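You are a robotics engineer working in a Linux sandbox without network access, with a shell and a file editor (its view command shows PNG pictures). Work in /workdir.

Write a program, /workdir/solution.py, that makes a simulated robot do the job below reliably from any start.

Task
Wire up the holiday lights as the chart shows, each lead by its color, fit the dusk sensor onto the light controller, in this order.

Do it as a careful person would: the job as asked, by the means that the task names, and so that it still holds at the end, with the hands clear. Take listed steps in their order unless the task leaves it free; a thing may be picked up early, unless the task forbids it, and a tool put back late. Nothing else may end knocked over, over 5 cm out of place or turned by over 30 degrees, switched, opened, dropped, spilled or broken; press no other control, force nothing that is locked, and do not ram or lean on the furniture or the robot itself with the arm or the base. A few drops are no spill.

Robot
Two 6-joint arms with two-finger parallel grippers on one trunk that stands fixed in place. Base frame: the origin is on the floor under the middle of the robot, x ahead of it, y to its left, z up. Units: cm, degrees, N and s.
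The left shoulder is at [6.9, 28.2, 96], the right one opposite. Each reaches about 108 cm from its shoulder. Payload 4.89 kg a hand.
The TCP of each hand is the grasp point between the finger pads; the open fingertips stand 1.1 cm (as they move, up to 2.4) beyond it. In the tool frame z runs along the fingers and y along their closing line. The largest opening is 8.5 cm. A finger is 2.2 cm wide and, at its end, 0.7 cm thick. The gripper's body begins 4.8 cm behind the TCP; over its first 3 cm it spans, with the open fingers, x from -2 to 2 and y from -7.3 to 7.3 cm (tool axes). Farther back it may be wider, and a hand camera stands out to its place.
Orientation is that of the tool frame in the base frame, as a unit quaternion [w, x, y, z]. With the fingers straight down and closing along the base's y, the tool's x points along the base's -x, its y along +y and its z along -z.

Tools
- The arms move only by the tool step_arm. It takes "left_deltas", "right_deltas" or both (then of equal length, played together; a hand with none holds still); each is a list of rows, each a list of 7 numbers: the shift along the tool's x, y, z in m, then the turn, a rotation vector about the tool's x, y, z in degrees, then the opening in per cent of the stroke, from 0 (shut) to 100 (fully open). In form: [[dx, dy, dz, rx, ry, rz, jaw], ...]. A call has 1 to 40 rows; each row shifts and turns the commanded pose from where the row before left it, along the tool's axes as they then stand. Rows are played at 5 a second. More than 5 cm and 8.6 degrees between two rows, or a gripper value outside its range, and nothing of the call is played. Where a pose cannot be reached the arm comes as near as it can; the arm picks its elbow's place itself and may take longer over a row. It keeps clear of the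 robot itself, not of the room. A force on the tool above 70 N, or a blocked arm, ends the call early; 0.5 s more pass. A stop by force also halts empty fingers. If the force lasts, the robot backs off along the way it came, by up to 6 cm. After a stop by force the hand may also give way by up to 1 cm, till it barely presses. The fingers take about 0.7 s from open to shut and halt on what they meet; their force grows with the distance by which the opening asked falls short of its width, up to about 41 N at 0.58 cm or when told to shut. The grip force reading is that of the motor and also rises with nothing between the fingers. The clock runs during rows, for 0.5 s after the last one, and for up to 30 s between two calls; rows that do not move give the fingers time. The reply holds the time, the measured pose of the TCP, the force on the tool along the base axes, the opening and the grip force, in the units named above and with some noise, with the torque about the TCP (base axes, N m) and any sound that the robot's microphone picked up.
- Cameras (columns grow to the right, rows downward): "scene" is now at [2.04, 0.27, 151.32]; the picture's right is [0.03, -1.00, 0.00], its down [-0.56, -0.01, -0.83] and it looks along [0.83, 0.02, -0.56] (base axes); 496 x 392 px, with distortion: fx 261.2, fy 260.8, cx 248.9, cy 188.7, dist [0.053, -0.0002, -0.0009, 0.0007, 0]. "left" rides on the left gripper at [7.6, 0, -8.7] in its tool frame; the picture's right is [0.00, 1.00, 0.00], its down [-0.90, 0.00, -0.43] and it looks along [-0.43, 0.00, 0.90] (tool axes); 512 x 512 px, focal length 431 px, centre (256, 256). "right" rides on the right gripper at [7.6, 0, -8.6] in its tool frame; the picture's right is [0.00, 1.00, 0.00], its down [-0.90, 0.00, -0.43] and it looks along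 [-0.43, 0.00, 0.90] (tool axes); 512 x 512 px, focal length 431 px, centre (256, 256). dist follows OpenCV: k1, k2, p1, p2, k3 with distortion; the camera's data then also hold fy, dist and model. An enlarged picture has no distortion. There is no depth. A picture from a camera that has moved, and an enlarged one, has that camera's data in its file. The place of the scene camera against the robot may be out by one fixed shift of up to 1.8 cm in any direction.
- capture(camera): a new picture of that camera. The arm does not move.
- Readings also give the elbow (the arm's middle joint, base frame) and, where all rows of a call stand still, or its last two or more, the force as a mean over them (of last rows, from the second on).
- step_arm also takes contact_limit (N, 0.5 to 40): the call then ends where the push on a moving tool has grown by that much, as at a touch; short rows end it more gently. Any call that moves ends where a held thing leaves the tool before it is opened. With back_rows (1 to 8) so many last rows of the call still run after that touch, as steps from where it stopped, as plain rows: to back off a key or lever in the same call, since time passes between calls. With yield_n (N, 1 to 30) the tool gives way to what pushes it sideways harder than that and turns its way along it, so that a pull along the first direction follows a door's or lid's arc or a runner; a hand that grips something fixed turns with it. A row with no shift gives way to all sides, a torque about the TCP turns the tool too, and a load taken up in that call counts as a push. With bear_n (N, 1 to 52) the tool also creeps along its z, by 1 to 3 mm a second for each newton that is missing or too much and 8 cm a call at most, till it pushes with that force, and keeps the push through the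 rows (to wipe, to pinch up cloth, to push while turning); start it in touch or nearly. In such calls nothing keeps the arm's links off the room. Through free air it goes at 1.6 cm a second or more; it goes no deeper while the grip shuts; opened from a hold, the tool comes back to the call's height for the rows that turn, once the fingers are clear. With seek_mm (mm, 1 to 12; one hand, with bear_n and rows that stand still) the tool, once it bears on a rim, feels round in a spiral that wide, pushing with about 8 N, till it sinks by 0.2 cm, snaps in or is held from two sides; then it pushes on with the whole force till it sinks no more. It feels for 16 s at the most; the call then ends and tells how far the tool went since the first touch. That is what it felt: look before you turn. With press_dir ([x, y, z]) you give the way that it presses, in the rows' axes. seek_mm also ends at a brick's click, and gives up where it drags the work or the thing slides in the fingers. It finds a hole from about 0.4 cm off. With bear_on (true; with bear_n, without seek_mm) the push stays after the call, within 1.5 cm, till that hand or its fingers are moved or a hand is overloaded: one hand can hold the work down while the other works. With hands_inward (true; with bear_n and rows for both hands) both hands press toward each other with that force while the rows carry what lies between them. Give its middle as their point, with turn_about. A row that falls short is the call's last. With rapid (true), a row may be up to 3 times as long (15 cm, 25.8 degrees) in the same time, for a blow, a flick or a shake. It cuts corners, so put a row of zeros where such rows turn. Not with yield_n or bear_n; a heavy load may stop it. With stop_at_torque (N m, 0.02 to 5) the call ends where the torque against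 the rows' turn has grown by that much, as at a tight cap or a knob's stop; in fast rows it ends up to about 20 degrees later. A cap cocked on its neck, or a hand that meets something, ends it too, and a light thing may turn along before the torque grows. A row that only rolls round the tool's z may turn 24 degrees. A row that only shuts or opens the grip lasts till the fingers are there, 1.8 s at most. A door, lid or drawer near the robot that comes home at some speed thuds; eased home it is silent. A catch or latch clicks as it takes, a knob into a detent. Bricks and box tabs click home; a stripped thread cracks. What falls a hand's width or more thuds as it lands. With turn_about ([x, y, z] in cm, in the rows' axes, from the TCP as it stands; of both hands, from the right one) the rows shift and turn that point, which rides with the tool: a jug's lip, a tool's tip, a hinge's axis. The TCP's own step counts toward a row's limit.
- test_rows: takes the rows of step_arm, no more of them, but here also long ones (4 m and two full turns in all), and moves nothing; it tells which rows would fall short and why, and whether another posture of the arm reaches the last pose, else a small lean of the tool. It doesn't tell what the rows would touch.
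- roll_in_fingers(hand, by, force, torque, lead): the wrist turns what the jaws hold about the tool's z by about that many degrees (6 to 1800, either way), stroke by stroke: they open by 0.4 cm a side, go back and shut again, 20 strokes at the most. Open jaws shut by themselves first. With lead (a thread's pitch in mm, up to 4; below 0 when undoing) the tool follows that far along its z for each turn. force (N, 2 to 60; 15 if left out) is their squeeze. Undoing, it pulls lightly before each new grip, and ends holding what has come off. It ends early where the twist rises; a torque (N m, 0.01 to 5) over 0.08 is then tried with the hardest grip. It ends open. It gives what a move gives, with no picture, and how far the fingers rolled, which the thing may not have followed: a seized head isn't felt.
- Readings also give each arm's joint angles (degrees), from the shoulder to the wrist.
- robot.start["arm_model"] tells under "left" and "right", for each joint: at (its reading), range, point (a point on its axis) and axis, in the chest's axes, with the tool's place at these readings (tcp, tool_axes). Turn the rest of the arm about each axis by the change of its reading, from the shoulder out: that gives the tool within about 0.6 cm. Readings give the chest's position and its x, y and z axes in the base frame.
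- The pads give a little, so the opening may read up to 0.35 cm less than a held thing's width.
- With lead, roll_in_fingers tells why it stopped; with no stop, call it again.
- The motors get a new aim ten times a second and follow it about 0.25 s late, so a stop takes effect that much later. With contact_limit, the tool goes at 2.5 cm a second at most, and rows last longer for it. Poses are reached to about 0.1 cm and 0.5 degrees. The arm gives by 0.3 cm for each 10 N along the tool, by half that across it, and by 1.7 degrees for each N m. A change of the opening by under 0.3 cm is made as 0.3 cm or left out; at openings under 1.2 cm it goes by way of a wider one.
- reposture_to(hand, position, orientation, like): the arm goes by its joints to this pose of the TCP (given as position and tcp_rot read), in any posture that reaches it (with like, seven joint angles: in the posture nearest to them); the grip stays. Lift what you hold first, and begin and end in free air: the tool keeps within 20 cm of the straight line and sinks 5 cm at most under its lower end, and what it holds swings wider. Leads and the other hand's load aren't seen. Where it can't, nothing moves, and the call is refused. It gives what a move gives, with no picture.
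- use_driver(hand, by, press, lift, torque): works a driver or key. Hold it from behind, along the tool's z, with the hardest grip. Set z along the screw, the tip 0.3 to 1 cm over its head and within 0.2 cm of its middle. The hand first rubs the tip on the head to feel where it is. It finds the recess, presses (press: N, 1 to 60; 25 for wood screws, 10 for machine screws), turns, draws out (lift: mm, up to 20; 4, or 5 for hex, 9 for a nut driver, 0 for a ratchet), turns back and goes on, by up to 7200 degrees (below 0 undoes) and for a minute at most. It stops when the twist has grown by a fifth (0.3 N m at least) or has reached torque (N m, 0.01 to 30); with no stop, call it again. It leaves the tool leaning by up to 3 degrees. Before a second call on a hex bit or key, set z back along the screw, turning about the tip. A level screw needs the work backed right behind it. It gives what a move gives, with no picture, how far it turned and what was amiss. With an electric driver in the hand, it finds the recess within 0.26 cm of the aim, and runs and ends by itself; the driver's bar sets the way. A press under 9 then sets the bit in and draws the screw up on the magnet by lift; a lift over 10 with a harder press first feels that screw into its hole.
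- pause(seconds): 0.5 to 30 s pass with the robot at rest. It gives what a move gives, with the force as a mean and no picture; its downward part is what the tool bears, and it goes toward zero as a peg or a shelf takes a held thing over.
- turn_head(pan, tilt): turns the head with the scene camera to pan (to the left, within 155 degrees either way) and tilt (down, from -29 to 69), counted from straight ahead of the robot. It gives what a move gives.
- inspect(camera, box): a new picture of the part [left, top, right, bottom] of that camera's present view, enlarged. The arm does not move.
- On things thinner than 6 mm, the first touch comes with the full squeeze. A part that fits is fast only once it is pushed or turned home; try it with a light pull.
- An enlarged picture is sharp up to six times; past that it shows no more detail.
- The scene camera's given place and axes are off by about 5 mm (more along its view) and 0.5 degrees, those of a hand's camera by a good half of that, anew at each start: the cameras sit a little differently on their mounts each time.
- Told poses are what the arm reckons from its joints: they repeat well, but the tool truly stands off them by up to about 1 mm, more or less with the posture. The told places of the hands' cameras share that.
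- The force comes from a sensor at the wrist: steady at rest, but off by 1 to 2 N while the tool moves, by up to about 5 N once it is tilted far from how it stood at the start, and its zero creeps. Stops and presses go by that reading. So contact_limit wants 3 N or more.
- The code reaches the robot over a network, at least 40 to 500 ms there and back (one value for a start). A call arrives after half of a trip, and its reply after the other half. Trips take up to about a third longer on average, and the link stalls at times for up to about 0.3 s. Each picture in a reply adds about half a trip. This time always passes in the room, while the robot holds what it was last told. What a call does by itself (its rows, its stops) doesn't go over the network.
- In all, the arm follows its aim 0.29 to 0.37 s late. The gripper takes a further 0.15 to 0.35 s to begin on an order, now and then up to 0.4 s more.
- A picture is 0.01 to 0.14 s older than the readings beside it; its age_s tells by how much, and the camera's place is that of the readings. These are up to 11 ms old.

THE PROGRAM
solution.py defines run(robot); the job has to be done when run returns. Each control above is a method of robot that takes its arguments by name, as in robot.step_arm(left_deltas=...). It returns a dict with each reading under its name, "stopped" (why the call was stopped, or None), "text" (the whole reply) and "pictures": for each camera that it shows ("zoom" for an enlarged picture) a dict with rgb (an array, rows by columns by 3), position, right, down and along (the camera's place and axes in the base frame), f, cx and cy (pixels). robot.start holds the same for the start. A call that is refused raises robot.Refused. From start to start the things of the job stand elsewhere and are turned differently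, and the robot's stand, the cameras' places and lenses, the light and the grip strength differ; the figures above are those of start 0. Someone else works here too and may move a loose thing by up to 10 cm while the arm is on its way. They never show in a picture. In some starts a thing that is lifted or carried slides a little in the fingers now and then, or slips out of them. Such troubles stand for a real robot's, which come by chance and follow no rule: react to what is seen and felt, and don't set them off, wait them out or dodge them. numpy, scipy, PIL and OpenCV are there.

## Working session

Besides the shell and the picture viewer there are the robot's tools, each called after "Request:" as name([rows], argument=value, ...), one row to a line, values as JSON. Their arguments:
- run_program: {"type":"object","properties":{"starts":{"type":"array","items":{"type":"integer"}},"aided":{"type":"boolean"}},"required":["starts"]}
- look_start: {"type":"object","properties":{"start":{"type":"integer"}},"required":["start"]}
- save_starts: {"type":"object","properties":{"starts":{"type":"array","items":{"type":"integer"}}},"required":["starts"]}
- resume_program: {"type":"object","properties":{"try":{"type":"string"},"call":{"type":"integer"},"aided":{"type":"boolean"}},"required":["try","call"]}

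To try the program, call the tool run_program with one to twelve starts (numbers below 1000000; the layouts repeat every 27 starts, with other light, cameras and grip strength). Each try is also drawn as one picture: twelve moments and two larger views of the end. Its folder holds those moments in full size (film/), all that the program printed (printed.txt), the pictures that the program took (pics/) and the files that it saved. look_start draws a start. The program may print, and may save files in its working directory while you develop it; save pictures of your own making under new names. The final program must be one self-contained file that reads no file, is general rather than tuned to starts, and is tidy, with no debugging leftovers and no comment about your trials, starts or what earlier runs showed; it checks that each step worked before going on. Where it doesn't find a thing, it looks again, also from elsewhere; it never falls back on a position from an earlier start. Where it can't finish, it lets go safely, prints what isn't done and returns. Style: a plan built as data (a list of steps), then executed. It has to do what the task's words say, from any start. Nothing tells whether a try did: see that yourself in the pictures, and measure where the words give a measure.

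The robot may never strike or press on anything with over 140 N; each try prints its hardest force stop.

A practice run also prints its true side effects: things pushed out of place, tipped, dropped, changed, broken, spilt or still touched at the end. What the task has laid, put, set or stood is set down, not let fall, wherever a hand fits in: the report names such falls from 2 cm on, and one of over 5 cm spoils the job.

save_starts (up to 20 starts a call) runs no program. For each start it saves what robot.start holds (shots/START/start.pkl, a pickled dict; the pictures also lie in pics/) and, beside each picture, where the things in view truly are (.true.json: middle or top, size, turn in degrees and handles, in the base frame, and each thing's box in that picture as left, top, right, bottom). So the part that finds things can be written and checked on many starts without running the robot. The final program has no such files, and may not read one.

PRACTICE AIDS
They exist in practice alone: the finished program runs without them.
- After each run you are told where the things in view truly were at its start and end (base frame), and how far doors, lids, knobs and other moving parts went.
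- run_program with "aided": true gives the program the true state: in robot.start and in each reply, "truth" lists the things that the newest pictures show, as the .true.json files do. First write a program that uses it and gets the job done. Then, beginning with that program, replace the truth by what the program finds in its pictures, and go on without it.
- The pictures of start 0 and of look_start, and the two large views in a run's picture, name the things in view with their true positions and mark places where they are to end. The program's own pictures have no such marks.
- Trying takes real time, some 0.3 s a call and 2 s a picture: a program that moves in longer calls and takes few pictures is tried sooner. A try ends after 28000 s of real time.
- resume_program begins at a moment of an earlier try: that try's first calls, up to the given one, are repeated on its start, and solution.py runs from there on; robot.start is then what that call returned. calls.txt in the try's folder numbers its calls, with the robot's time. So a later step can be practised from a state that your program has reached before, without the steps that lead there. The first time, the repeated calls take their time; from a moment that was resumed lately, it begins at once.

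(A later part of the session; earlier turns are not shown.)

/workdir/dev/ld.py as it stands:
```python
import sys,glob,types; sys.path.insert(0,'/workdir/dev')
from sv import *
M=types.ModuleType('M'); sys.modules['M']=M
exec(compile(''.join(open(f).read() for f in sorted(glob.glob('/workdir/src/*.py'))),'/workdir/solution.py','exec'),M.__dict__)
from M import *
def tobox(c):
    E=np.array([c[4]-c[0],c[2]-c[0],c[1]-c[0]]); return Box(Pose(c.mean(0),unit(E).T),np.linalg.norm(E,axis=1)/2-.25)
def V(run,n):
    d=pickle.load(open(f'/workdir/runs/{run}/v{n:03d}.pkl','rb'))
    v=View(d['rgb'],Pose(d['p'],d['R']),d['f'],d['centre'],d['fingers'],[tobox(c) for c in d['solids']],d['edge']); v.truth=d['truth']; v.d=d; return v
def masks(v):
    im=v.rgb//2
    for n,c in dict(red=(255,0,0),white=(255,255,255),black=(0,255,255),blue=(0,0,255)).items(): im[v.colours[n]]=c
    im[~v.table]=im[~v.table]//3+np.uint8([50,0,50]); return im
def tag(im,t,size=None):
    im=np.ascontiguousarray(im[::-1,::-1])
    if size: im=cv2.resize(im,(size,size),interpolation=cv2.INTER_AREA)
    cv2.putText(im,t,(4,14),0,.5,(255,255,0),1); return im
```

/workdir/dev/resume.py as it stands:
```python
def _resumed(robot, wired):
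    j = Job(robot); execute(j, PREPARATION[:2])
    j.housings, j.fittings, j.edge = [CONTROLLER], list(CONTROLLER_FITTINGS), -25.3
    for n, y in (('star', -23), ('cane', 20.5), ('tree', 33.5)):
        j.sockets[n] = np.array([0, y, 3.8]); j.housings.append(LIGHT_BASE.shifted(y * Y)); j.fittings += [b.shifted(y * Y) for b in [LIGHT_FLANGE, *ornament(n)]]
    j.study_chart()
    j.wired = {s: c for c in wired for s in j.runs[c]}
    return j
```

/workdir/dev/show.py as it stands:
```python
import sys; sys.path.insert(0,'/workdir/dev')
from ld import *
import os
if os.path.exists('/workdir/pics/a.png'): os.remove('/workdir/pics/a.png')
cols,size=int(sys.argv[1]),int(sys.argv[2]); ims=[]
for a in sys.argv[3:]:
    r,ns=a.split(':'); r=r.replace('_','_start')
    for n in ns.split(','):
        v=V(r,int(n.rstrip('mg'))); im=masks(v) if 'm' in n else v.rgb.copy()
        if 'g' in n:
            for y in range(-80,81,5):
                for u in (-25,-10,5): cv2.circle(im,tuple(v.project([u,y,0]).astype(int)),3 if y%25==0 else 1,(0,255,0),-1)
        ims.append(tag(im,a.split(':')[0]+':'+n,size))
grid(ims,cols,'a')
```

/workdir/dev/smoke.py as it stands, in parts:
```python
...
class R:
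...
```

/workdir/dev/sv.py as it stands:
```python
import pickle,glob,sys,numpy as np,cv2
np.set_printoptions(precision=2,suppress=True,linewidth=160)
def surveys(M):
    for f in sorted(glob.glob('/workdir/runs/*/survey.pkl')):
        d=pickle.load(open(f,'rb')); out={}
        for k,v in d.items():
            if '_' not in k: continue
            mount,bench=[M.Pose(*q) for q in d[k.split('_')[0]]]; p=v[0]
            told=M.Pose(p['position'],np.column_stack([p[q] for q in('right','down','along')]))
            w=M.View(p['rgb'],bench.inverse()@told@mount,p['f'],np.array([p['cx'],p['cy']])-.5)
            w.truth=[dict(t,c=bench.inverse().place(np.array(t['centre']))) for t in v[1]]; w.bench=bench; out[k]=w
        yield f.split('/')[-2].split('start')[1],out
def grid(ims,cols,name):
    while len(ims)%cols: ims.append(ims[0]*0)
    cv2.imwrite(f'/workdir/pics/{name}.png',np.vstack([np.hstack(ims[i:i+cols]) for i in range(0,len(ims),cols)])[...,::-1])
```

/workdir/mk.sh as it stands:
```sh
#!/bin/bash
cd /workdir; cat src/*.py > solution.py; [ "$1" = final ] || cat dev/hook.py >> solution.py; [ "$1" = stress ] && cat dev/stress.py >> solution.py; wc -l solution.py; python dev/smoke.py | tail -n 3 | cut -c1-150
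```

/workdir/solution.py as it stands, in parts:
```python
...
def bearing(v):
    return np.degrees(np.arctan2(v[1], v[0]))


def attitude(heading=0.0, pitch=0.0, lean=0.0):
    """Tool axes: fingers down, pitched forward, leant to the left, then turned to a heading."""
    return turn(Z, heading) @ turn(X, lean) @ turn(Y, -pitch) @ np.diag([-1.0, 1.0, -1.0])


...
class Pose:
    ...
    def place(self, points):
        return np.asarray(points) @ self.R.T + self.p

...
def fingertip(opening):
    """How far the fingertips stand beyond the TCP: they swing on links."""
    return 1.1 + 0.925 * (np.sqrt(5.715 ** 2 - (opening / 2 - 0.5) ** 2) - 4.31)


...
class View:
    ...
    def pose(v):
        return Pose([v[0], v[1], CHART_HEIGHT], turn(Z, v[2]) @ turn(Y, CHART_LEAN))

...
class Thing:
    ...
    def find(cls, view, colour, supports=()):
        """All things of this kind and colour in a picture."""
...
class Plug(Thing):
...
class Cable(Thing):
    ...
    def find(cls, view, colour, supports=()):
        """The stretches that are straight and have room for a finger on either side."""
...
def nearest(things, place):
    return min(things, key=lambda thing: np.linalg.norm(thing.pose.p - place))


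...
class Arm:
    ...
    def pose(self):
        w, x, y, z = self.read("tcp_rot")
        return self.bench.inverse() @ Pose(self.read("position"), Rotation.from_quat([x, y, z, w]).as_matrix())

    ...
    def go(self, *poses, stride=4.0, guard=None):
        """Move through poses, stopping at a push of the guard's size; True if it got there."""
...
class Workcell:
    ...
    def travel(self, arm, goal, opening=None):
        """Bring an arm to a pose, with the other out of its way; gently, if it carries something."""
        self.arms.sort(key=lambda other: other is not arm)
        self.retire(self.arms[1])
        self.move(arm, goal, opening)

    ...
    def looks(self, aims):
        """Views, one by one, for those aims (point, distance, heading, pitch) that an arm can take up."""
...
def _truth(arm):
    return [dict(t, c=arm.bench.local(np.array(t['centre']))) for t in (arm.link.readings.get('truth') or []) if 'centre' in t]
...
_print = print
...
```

View /workdir/pics/a.png

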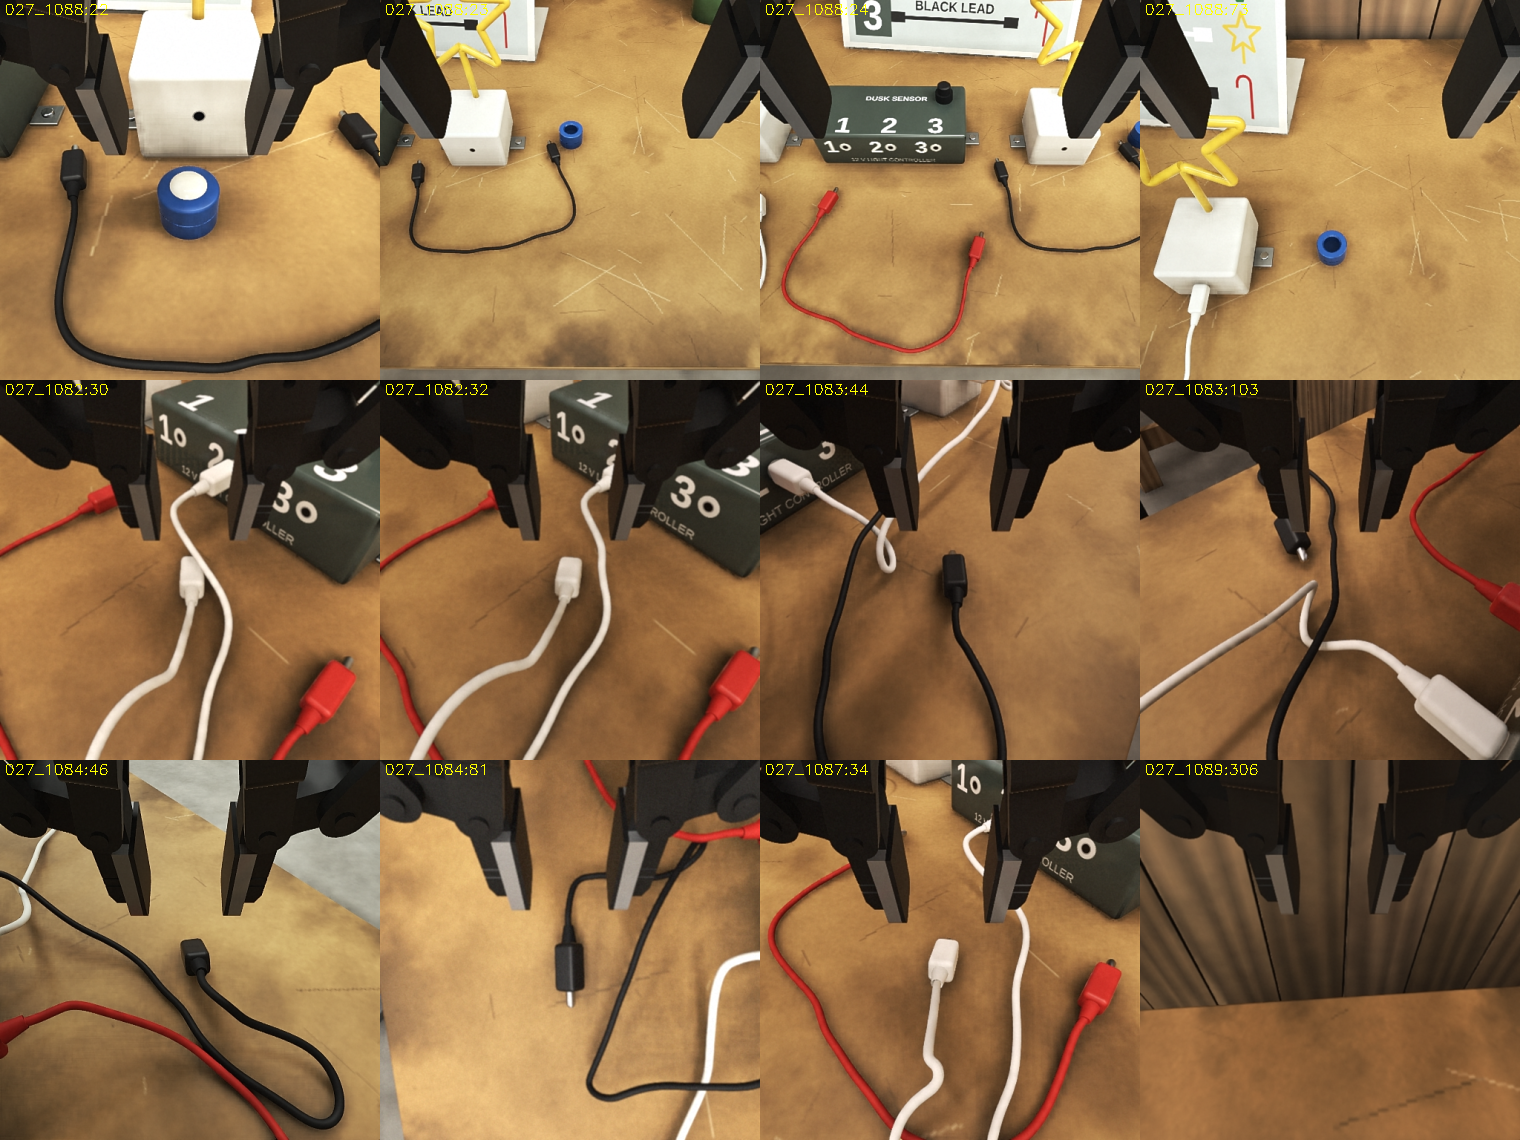

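```bash
cd /workdir; cat dev/mkresume.py; cat /tmp/x.py; grep -n capture runs/027_start1087/calls.txt | sed -n '26,36p'; grep -v '    \. ' runs/027_start1087/log.txt | awk -F'[][]' '$2>=170 && $2<=312' | cut -c1-140; cat src/b_vision.py | sed -n 1,150p
```

```text
import sys,re; sys.path.insert(0,'/workdir/dev')
from ld import *
r=sys.argv[1]; L=open(f'/workdir/runs/{r}/log.txt').read().split('STEP survey')[0]; out={}
for name in ('left','right'):
    vs=[V(r,int(n)) for n in re.findall(r'look (\d+) '+name,L)][-5:]
    m,b=fit_calibration([(v,*find_outputs(v)) for v in vs if find_outputs(v)]); out[name]=[(q.p.tolist(),q.R.tolist()) for q in (m,b)]
print(open('/workdir/dev/resume.py').read().replace('execute(j, PREPARATION[:2])','C = '+repr(out)+'\n    for a in j.arms: a.mount, a.bench = (Pose(p, np.array(R)) for p, R in C[a.name])'))
def _run(robot):
    job = _resumed(robot, ['white'])
    job.whereabouts['red'] = np.array([-10, 26, 0.])
    plugs, views = job.loose_plugs('red')
    far = max(plugs, key=lambda p: p.pose.p[1])
    job.lay_down(*job.take(far, far.restings(np.array([-15., -15, 0]), -75)))
    job.whereabouts['red'] = np.array([-10, -5, 0.])
    plugs, views = job.loose_plugs('red')
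    job.lay_down(*job.take_outward(plugs, views, -56))
    list(job.looks(([-8, y, 0], 44, 0, 8) for y in (-35, -5)))
68:68 105.7 s capture
80:80 138.3 s capture
83:83 146.1 s capture
86:86 151.9 s capture
104:104 198.8 s capture
106:106 202.5 s capture
109:109 208.8 s capture
122:122 253.2 s capture
126:126 263.9 s capture
155:155 333.8 s capture
158:158 339.1 s capture
[176]  push [-4.4  0.   3.8]
[188]  push_home True snap [ 3.  -0.4 -1.7]
[193] STEP plug the white lead into star cpu5
[199]   look 30 left
[199]    found white plug [-8.14 29.43  0.7 ] hd49 up1 mis0.04
[199]  tug white [-8.14 29.43  0.7 ] -15.0
[202]   look 31 left
[202]  take white cable [-12.61  24.85   0.2 ] hd37 up1 mis0.02
[209]   look 32 left
[220]  took left hold [-0.01  0.    2.6 ] goal [-11.4 -18.    0.2] 37
[253]   look 33 left
[253]    found white plug [-11.52  -6.64   0.7 ] hd55 up1 mis0.08
[253]  take white plug [-11.52  -6.64   0.7 ] hd55 up1 mis0.08
[264]   look 34 right
[264]    found white plug [-11.58  -6.32   0.7 ] hd46 up1 mis0.10
[275]  took right hold [-0.22  0.    2.17] goal [ -1.4  -22.99   3.8 ] 0
[286]  push [ -4.4  -22.99   3.8 ]
[306]  push_home False  [-52.7  -0.8   3.6]
[309] SETBACK the white plug did not go home
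[309] PRINT plug the white lead into star: the white plug did not go home
[309]  let_go
# ------------------------------------------------------------------------------------------ vision

def disc(size):
    size = int(size) // 2 * 2 + 1
    return cv2.getStructuringElement(cv2.MORPH_ELLIPSE, (size, size))


def grown(mask, size):
    return cv2.dilate(mask.astype(np.uint8), disc(size)) > 0


def opened(mask, size):
    return cv2.morphologyEx(mask.astype(np.uint8), cv2.MORPH_OPEN, disc(size)) > 0


def closed(mask, size):
    return ~opened(~mask, size)


def filled(mask):
    """A mask without specks, each of its patches grown to its convex hull."""
    mask = opened(mask, 3).astype(np.uint8)
    for outline in cv2.findContours(mask, cv2.RETR_EXTERNAL, cv2.CHAIN_APPROX_SIMPLE)[0]:
        cv2.fillConvexPoly(mask, cv2.convexHull(outline), 1)
    return mask > 0


def lookup(image, pixels):
    """An image's values at pixels; zero outside the picture."""
    places = pixels.astype(np.float32).reshape(len(pixels), -1, 2)
    values = cv2.remap(image.astype(np.float32), places, None, cv2.INTER_LINEAR)
    return values.reshape(pixels.shape[:-1] + image.shape[2:])


def outside(pixels, points):
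    """How far pixels lie outside the convex hull of points; below zero within it."""
    hull = points[cv2.convexHull(points.astype(np.float32), returnPoints=False).ravel()]
    normals = unit(np.roll(hull, -1, 0) - hull)[:, ::-1] * (1, -1)
    return (pixels @ normals.T - (hull * normals).sum(1)).max(1)


def tints(rgb):
    """Redness, blueness and lightness of each pixel, as logarithms."""
    r, g, b = np.moveaxis(np.log(cv2.GaussianBlur(rgb.astype(np.float32), (0, 0), 0.7) + 4), -1, 0)
    return np.dstack([r - g, b - g, g])


@dataclass
class View:
    """A picture with its camera's pose, what blocks the sight, and the table's near edge."""
    rgb: np.ndarray
    pose: Pose
    f: float
    centre: np.ndarray
    fingers: tuple = ()
    solids: tuple = ()
    edge: float = -TABLE_DEPTH

    def project(self, points):
        local = self.pose.local(points)
        return self.centre + self.f * local[..., :2] / np.maximum(local[..., 2:], 0.5)

    def rays(self, pixels):
        flat = (np.asarray(pixels, float) - self.centre) / self.f
        return unit(np.concatenate([flat, np.ones_like(flat[..., :1])], -1)) @ self.pose.R.T

    def on_plane(self, pixels, normal, level):
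        rays = self.rays(pixels)
        return self.pose.p + rays * ((level - self.pose.p @ normal) / (rays @ normal))[..., None]

    def scale(self, points):
        """Pixels to the centimetre at points."""
        return self.f / np.maximum(self.pose.local(points)[..., 2], 0.5)

    def sample(self, image, points):
        return lookup(image, self.project(points))

    def cover(self, shapes):
        """The pixels that convex shapes, given by their corners, take up."""
        mask = np.zeros(self.rgb.shape[:2], np.uint8)
        for points in shapes:
            if self.pose.local(points)[:, 2].max() > 0.5:
                cv2.fillConvexPoly(mask, cv2.convexHull(self.project(points).round().astype(np.int32)), 1)
        return mask > 0

    @cached_property
    def ground(self):
        """For each pixel, the point that it shows at the height of a cable on the table."""
        return self.on_plane(np.dstack(np.indices(self.rgb.shape[:2])[::-1]), Z, CABLE_WIDTH / 2)

    def unhidden(self, point=None):
        """The pixels without fingers and solids; given a point, only the solids before it count."""
        solids = [box.corners(0.25) for box in self.solids if point is None or box.may_hide(point, self.pose.p)]
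        return ~self.cover((*self.fingers, *solids))

    @cached_property
    def table(self):
        """The pixels that show the table top or what lies loose on it."""
        return self.unhidden() & (self.edge < self.ground[..., 0]) & (self.ground[..., 0] < TABLE_DEPTH)

    @cached_property
    def contrasts(self):
        """Redness, blueness and lightness against the wood of the table."""
        values = tints(self.rgb)
        warm = self.table & (values[..., 0] - values[..., 1] > 0.4)
        return np.moveaxis(values - np.median(values[warm] if warm.any() else values[0], 0), -1, 0)

    @cached_property
    def colours(self):
        """A mask for each colour."""
        red, blue, light = self.contrasts
        wood = (np.abs(red) < 0.2) & (np.abs(blue) < 0.17)
        around = [cv2.GaussianBlur((wood * v).astype(np.float32), (0, 0), 14) for v in (light, 1)]
        light = light - around[0] / (around[1] + 0.003)
        masks = {"red": red > 0.5, "blue": (blue > 0.75) & (red < -0.45),
                 "green": (red < -0.55) & (blue < 0.25), "yellow": (blue < -0.22) & (red < 0.05)}
        plain = ~(masks["red"] | masks["blue"] | masks["green"])
        masks["white"] = plain & (blue > 0.25) & (red < 0.0) & (light > -0.2)
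        masks["black"] = plain & (blue - 0.35 * light > 0.4) & (red < 0.1) & (light <= -0.2)
        masks["wood"] = wood
        return masks

    @cached_property
    def sensor(self):
        """The pixels of the sensor, whose dome and dark rim might pass for leads."""
        return grown(filled(self.colours["blue"]), 13)

    @cached_property
    def top(self):
        """The table's wood, with the leads that lie on it taken in."""
        size = 2.6 * self.scale(self.on_plane(self.centre, Z, 0))
        return self.table & closed(opened(self.colours["wood"], 3), min(size, 81))

    def leads(self, colours):
        """The pixels of leads of these colours on the table, without specks."""
        mask = np.zeros_like(self.table)
        for colour in colours:
            _, labels = cv2.connectedComponents((self.colours[colour] & self.top & ~self.sensor).astype(np.uint8))
            areas = np.bincount(labels.ravel(), self.scale(self.ground).ravel() ** -2.0)
            mask |= (labels > 0) & (areas[labels] > 1.2)
        return mask

    def room(self, points, colours):
        """How far the table is bare round points, where only leads of these colours count."""
        bare = np.pad((self.top & ~self.leads(colours))[1:-1, 1:-1], 1).astype(np.uint8)
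        return self.sample(cv2.distanceTransform(bare, cv2.DIST_L2, 5), points) / self.scale(points)


def find_holes(view):
    """Small dark spots with a light rim all round: the pixel and the width in pixels of each."""
```

```bash
cd /workdir; cat dev/resume.py; cat > /tmp/x.py <<'EOF'
def _tr(job, what):
    for q in _truth(job.arms[0]):
        if q['name'].startswith(what) and q['c'][2] < 3: _print('  ', q['name'], q['c'], q['yaw'], q['tilt'], [k for k in q if k not in ('name','c','yaw','tilt')])
def _run(robot):
    job = _resumed(robot, [])
    job.wired['output 2'] = 'white'
    p = np.array([-11.6, -6.3, .7])
    for v in job.looks([(p, 24, h, pt) for h, pt in ((46, 15), (-44, 35), (0, -10))]):
        _tr(job, 'white plug'); plug = nearest(job.find(Plug, 'white', [v]) + [Plug('white', Pose(p + 9))], p)
    arm = job.arms[0]
    hd = bearing(plug.pose.R[:, 0])
    top = plug.pose.place([-1.2, 0, 0.7])
    high, low = (Pose(top + (fingertip(0) + rise) * Z, attitude(hd, 0)) for rise in (4, -0.2))
    job.travel(arm, high, 0); arm.go(low, stride=0.2, guard=6); arm.go(high, stride=0.5)
    for v in job.looks([(p, 24, h, pt) for h, pt in ((46, 15), (-44, 35))]):
        _tr(job, 'white plug'); job.find(Plug, 'white', [v])
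EOF
./mk.sh; python dev/mkresume.py 027_start1087 >> solution.py; cat /tmp/x.py >> solution.py
```

```text
def _resumed(robot, wired):
    j = Job(robot); execute(j, PREPARATION[:2])
    j.housings, j.fittings, j.edge = [CONTROLLER], list(CONTROLLER_FITTINGS), -25.3
    for n, y in (('star', -23), ('cane', 20.5), ('tree', 33.5)):
        j.sockets[n] = np.array([0, y, 3.8]); j.housings.append(LIGHT_BASE.shifted(y * Y)); j.fittings += [b.shifted(y * Y) for b in [LIGHT_FLANGE, *ornament(n)]]
    j.study_chart()
    j.wired = {s: c for c in wired for s in j.runs[c]}
    return j
1574 solution.py
undefined set() unused set()
Not done: calibrate the left hand; calibrate the right hand; survey the bench; m
```

Request:
resume_program(try="027_start1087", call=126, aided=true)

```text
start 1087: the program ran to its end; ended at 303 s after 18 calls; force stops 0; side effects: none; picture: runs/028_start1087/film.png
truly, at the start (base frame, cm): red lead middle [66.3, -4.0, 73.3]; red plug middle [74.4, 7.2, 73.7], turned -82.0 degrees; red plug middle [77.1, -12.7, 73.7], turned -82.0 degrees; white lead middle [67.3, 27.8, 73.3]; white plug middle [77.5, 37.1, 73.7], turned -94.0 degrees; white plug middle [76.1, 17.2, 73.7], turned -94.0 degrees; black lead middle [56.3, -26.1, 72.7]; black plug middle [65.3, -15.7, 73.7], turned -88.0 degrees; black plug middle [66.1, -35.7, 73.7], turned -88.0 degrees; light controller middle [88.0, 0.0, 77.2], turned -90.0 degrees; dusk sensor middle [79.6, -40.5, 74.4], turned 139.0 degrees
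truly, at the end (base frame, cm): red lead middle [66.9, -5.5, 73.3]; red plug middle [74.4, 7.1, 73.7], turned -76.0 degrees; red plug middle [77.3, -12.9, 73.7], turned -69.0 degrees; white lead middle [70.9, -9.8, 74.8]; white plug middle [71.3, -6.4, 74.1], turned 44.0 degrees; white plug middle [81.6, 0.0, 76.8], turned -89.0 degrees; black lead middle [56.1, -26.1, 72.7]; black plug middle [64.9, -16.8, 73.7], turned -97.0 degrees; black plug middle [66.1, -35.7, 73.7], turned -88.0 degrees; light controller middle [88.0, 0.0, 77.2], turned -90.0 degrees
   white plug [-11.85  -6.78   1.14] 47.0 71 ['centre', 'size', 'foot_top_z']
   white plug [-11.85  -6.78   1.14] 47.0 71 ['centre', 'size', 'foot_top_z']
   white plug [-11.85  -6.78   1.14] 47.0 71 ['centre', 'size', 'foot_top_z']
   white plug [-11.75  -6.48   1.14] 44.0 73 ['centre', 'size', 'foot_top_z']
   white plug [-11.75  -6.48   1.14] 44.0 73 ['centre', 'size', 'foot_top_z']
```

```bash
cd /workdir; cut -c1-130 runs/028_start1087/log.txt; python dev/show.py 3 450 028_1087:2,3,4,5,6
```

```text
[268]     . r 14 [-32.96 -49.94  32.95] hd0 tilt10 F [-0.4  0.3 -0.5] w 8.51  
[272]     . l 16 [-5.1  -0.01 41.98] hd0 tilt35 F [ 1.6 -1.5  1. ] w 8.51  
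[272]   look 1 left
[274]     . l 10 [-15.81 -10.42  12.46] hd46 tilt15 F [ 0.7 -0.1  0.2] w 8.51  
[274]   look 2 left
[274]    found white plug [-11.56  -6.45   0.7 ] hd53 up1 mis0.11 | true [-11.85  -6.78   1.14] hd137 tilt71
[279]     . l 15 [-18.51   0.42   9.78] hd-44 tilt35 F [ 2.2 -1.1  0.9] w 8.51  
[279]   look 3 left
[279]    found white plug [-11.13  -7.41   0.7 ] hd81 up1 mis0.11 | true [-11.85  -6.78   1.14] hd137 tilt71
[282]     . l 9 [-11.98  -6.35  13.89] hd0 tilt10 F [-0.4 -0.2 -0.1] w 8.51  
[282]   look 4 left
[282]    found white plug [-11.67  -6.63   0.7 ] hd53 up1 mis0.05 | true [-11.85  -6.78   1.14] hd137 tilt71
[285]     . l 4 [-11.97  -6.35  13.88] hd0 tilt10 F [-0.6  0.4 -0.1] w 0.0  
[287]     . l 8 [-12.43  -7.56   7.8 ] hd53 tilt0 F [ 1.  -0.4  0. ] w 0.0  
[292]     . l 23 [-12.45  -7.58   3.82] hd53 tilt0 F [-0.2  1.   4.7] w 0.0  
[295]     . l 9 [-12.35  -7.62   7.55] hd53 tilt0 F [ 1.2 -0.5 -0.4] w 0.0  
[296]     . l 4 [-15.75 -10.65  12.51] hd46 tilt15 F [ 1.5 -0.2 -0.1] w 0.0  
[299]     . l 4 [-15.75 -10.65  12.51] hd46 tilt15 F [ 1.3 -0.3 -0.3] w 8.51  
[299]   look 5 left
[299]    found white plug [-11.45  -6.22   0.7 ] hd49 up1 mis0.12 | true [-11.75  -6.48   1.14] hd134 tilt73
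[303]     . l 15 [-18.62   0.45   9.75] hd-44 tilt35 F [ 2.7 -1.   0.9] w 8.51  
[303]   look 6 left
[303]    found white plug [-10.99  -7.21   0.7 ] hd75 up1 mis0.08 | true [-11.75  -6.48   1.14] hd134 tilt73
```

View /workdir/pics/a.png

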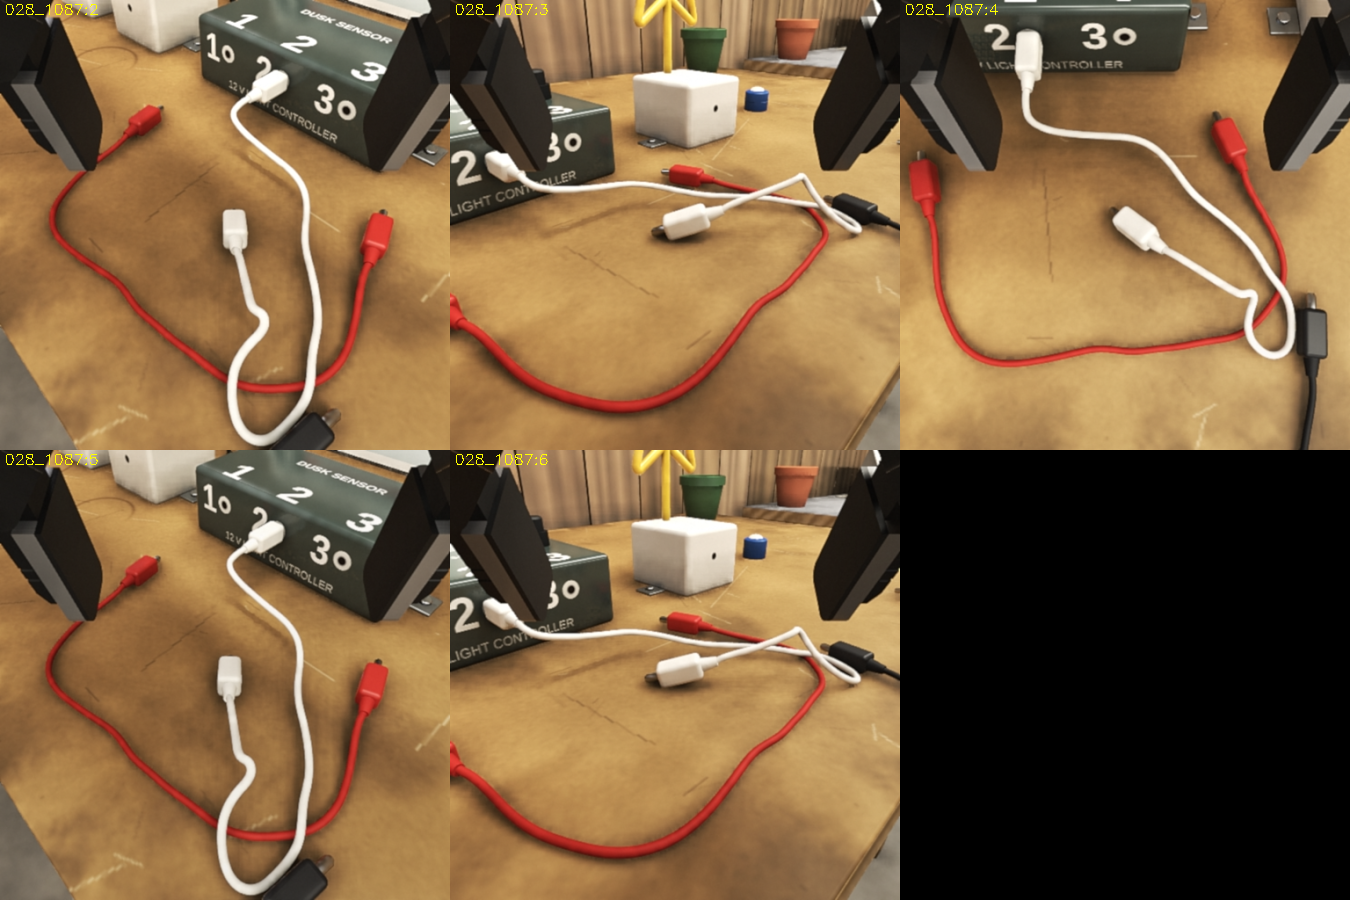

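```bash
cd /workdir; cat dev/ld.py dev/fake.py; sed -n 150,304p src/b_vision.py | grep -n "def \|^class"; grep -v '    \. ' runs/027_start1089/log.txt | awk -F'[][]' '$2>=600 && $2<=730' | cut -c1-140 | grep -B1 -v look | head -50;  grep -v '    \. ' runs/027_start1084/log.txt | tail -n 12
```

```text
import sys,glob,types; sys.path.insert(0,'/workdir/dev')
from sv import *
M=types.ModuleType('M'); sys.modules['M']=M
exec(compile(''.join(open(f).read() for f in sorted(glob.glob('/workdir/src/*.py'))),'/workdir/solution.py','exec'),M.__dict__)
from M import *
def tobox(c):
    E=np.array([c[4]-c[0],c[2]-c[0],c[1]-c[0]]); return Box(Pose(c.mean(0),unit(E).T),np.linalg.norm(E,axis=1)/2-.25)
def V(run,n):
    d=pickle.load(open(f'/workdir/runs/{run}/v{n:03d}.pkl','rb'))
    v=View(d['rgb'],Pose(d['p'],d['R']),d['f'],d['centre'],d['fingers'],[tobox(c) for c in d['solids']],d['edge']); v.truth=d['truth']; v.d=d; return v
def masks(v):
    im=v.rgb//2
    for n,c in dict(red=(255,0,0),white=(255,255,255),black=(0,255,255),blue=(0,0,255)).items(): im[v.colours[n]]=c
    im[~v.table]=im[~v.table]//3+np.uint8([50,0,50]); return im
def tag(im,t,size=None):
    im=np.ascontiguousarray(im[::-1,::-1])
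    if size: im=cv2.resize(im,(size,size),interpolation=cv2.INTER_AREA)
    cv2.putText(im,t,(4,14),0,.5,(255,255,0),1); return im
from ld import *
class R:
    start={}
    class Refused(Exception): pass
def cell(x0,y0,chart):
    j=Job(R); j.housings,j.fittings=[CONTROLLER],list(CONTROLLER_FITTINGS); j.edge=-25.3
    for n,y in (('star',-23),('cane',20.5),('tree',33.5)):
        j.sockets[n]=np.array([0,y,3.8]); j.housings.append(LIGHT_BASE.shifted(y*Y)); j.fittings+=[b.shifted(y*Y) for b in [LIGHT_FLANGE,*ornament(n)]]
    j.chart=Pose([chart[0],chart[1],13.55],turn(Z,chart[2])@turn(Y,29.5))
    for a in j.arms: a.bench=Pose([x0,y0,73])
    return j
28:def find_outputs(view):
50:def fit_calibration(sightings):
52:    def unpack(v):
55:    def misfit(v):
67:def find_lights(view):
83:def is_empty(view, socket):
88:def other_leads(colour):
92:def lead_points(views, colours):
98:def gap_between(points, others):
102:def find_edge(view):
109:def find_chart(view):
120:    def pose(v):
123:    def errors(v):
132:def read_chart(view, chart):
136:    def patch(image, y, z, width, height):
148:    def likeness(lights):
[601] SETBACK the black plug slipped out of the fingers
[601] PRINT plug the black lead into cane: the black plug slipped out of the fingers
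[601]  let_go
[603] STEP plug the black lead into cane cpu18
--
[625]   look 48 left
[625]    found black plug [-7.09 19.56  0.7 ] hd3 up1 mis0.11
[625]  tug black [-7.09 19.56  0.7 ] 9.0
[628]   look 49 left
[628]  take black cable [-12.54  19.3    0.2 ] hd-1 up1 mis0.00
[633]   look 50 left
[645]  took left hold [-0.06  0.    2.51] goal [-14.4   8.    0.2] -1
[665]   look 51 left
[665]    found black plug [-11.66   8.31   0.7 ] hd-7 up1 mis0.16
--
[692]   look 58 left
[692]    found black plug [-11.94   8.15   0.7 ] hd-8 up1 mis0.14
--
[718]   look 64 left
[718]    found black plug [-6.33 76.02  0.7 ] hd174 up1 mis0.18
--
[724]   look 66 left
[724] SETBACK no black plug lies within reach
[724] PRINT plug the black lead into cane: no black plug lies within reach
[724]  let_go
[724] STEP plug the black lead into cane cpu27
[729]   look 67 left
[729]    found black plug [-11.72   8.31   0.7 ] hd-7 up1 mis0.14
[922]   look 79 left
[939] SETBACK the fingers did not get hold of the black cable
[939] PRINT plug the black lead into cane: the fingers did not get hold of the black cable
[939]  let_go
[942] STEP plug the black lead into cane cpu31
[947]   look 80 left
[947]    found black plug [-13.14   0.82   0.7 ] hd-100 up1 mis0.06
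[947]  take black plug [-13.14   0.82   0.7 ] hd-100 up1 mis0.06
[953]   look 81 left
[953] SETBACK the black plug is not seen from close by
[953] PRINT plug the black lead into cane: the black plug is not seen from close by
[953]  let_go
```

```bash
cd /workdir; python dev/show.py 4 380 027_1089:51,52,52m,53,64,64m 027_1084:80,81m
```

```text
(no output)
```

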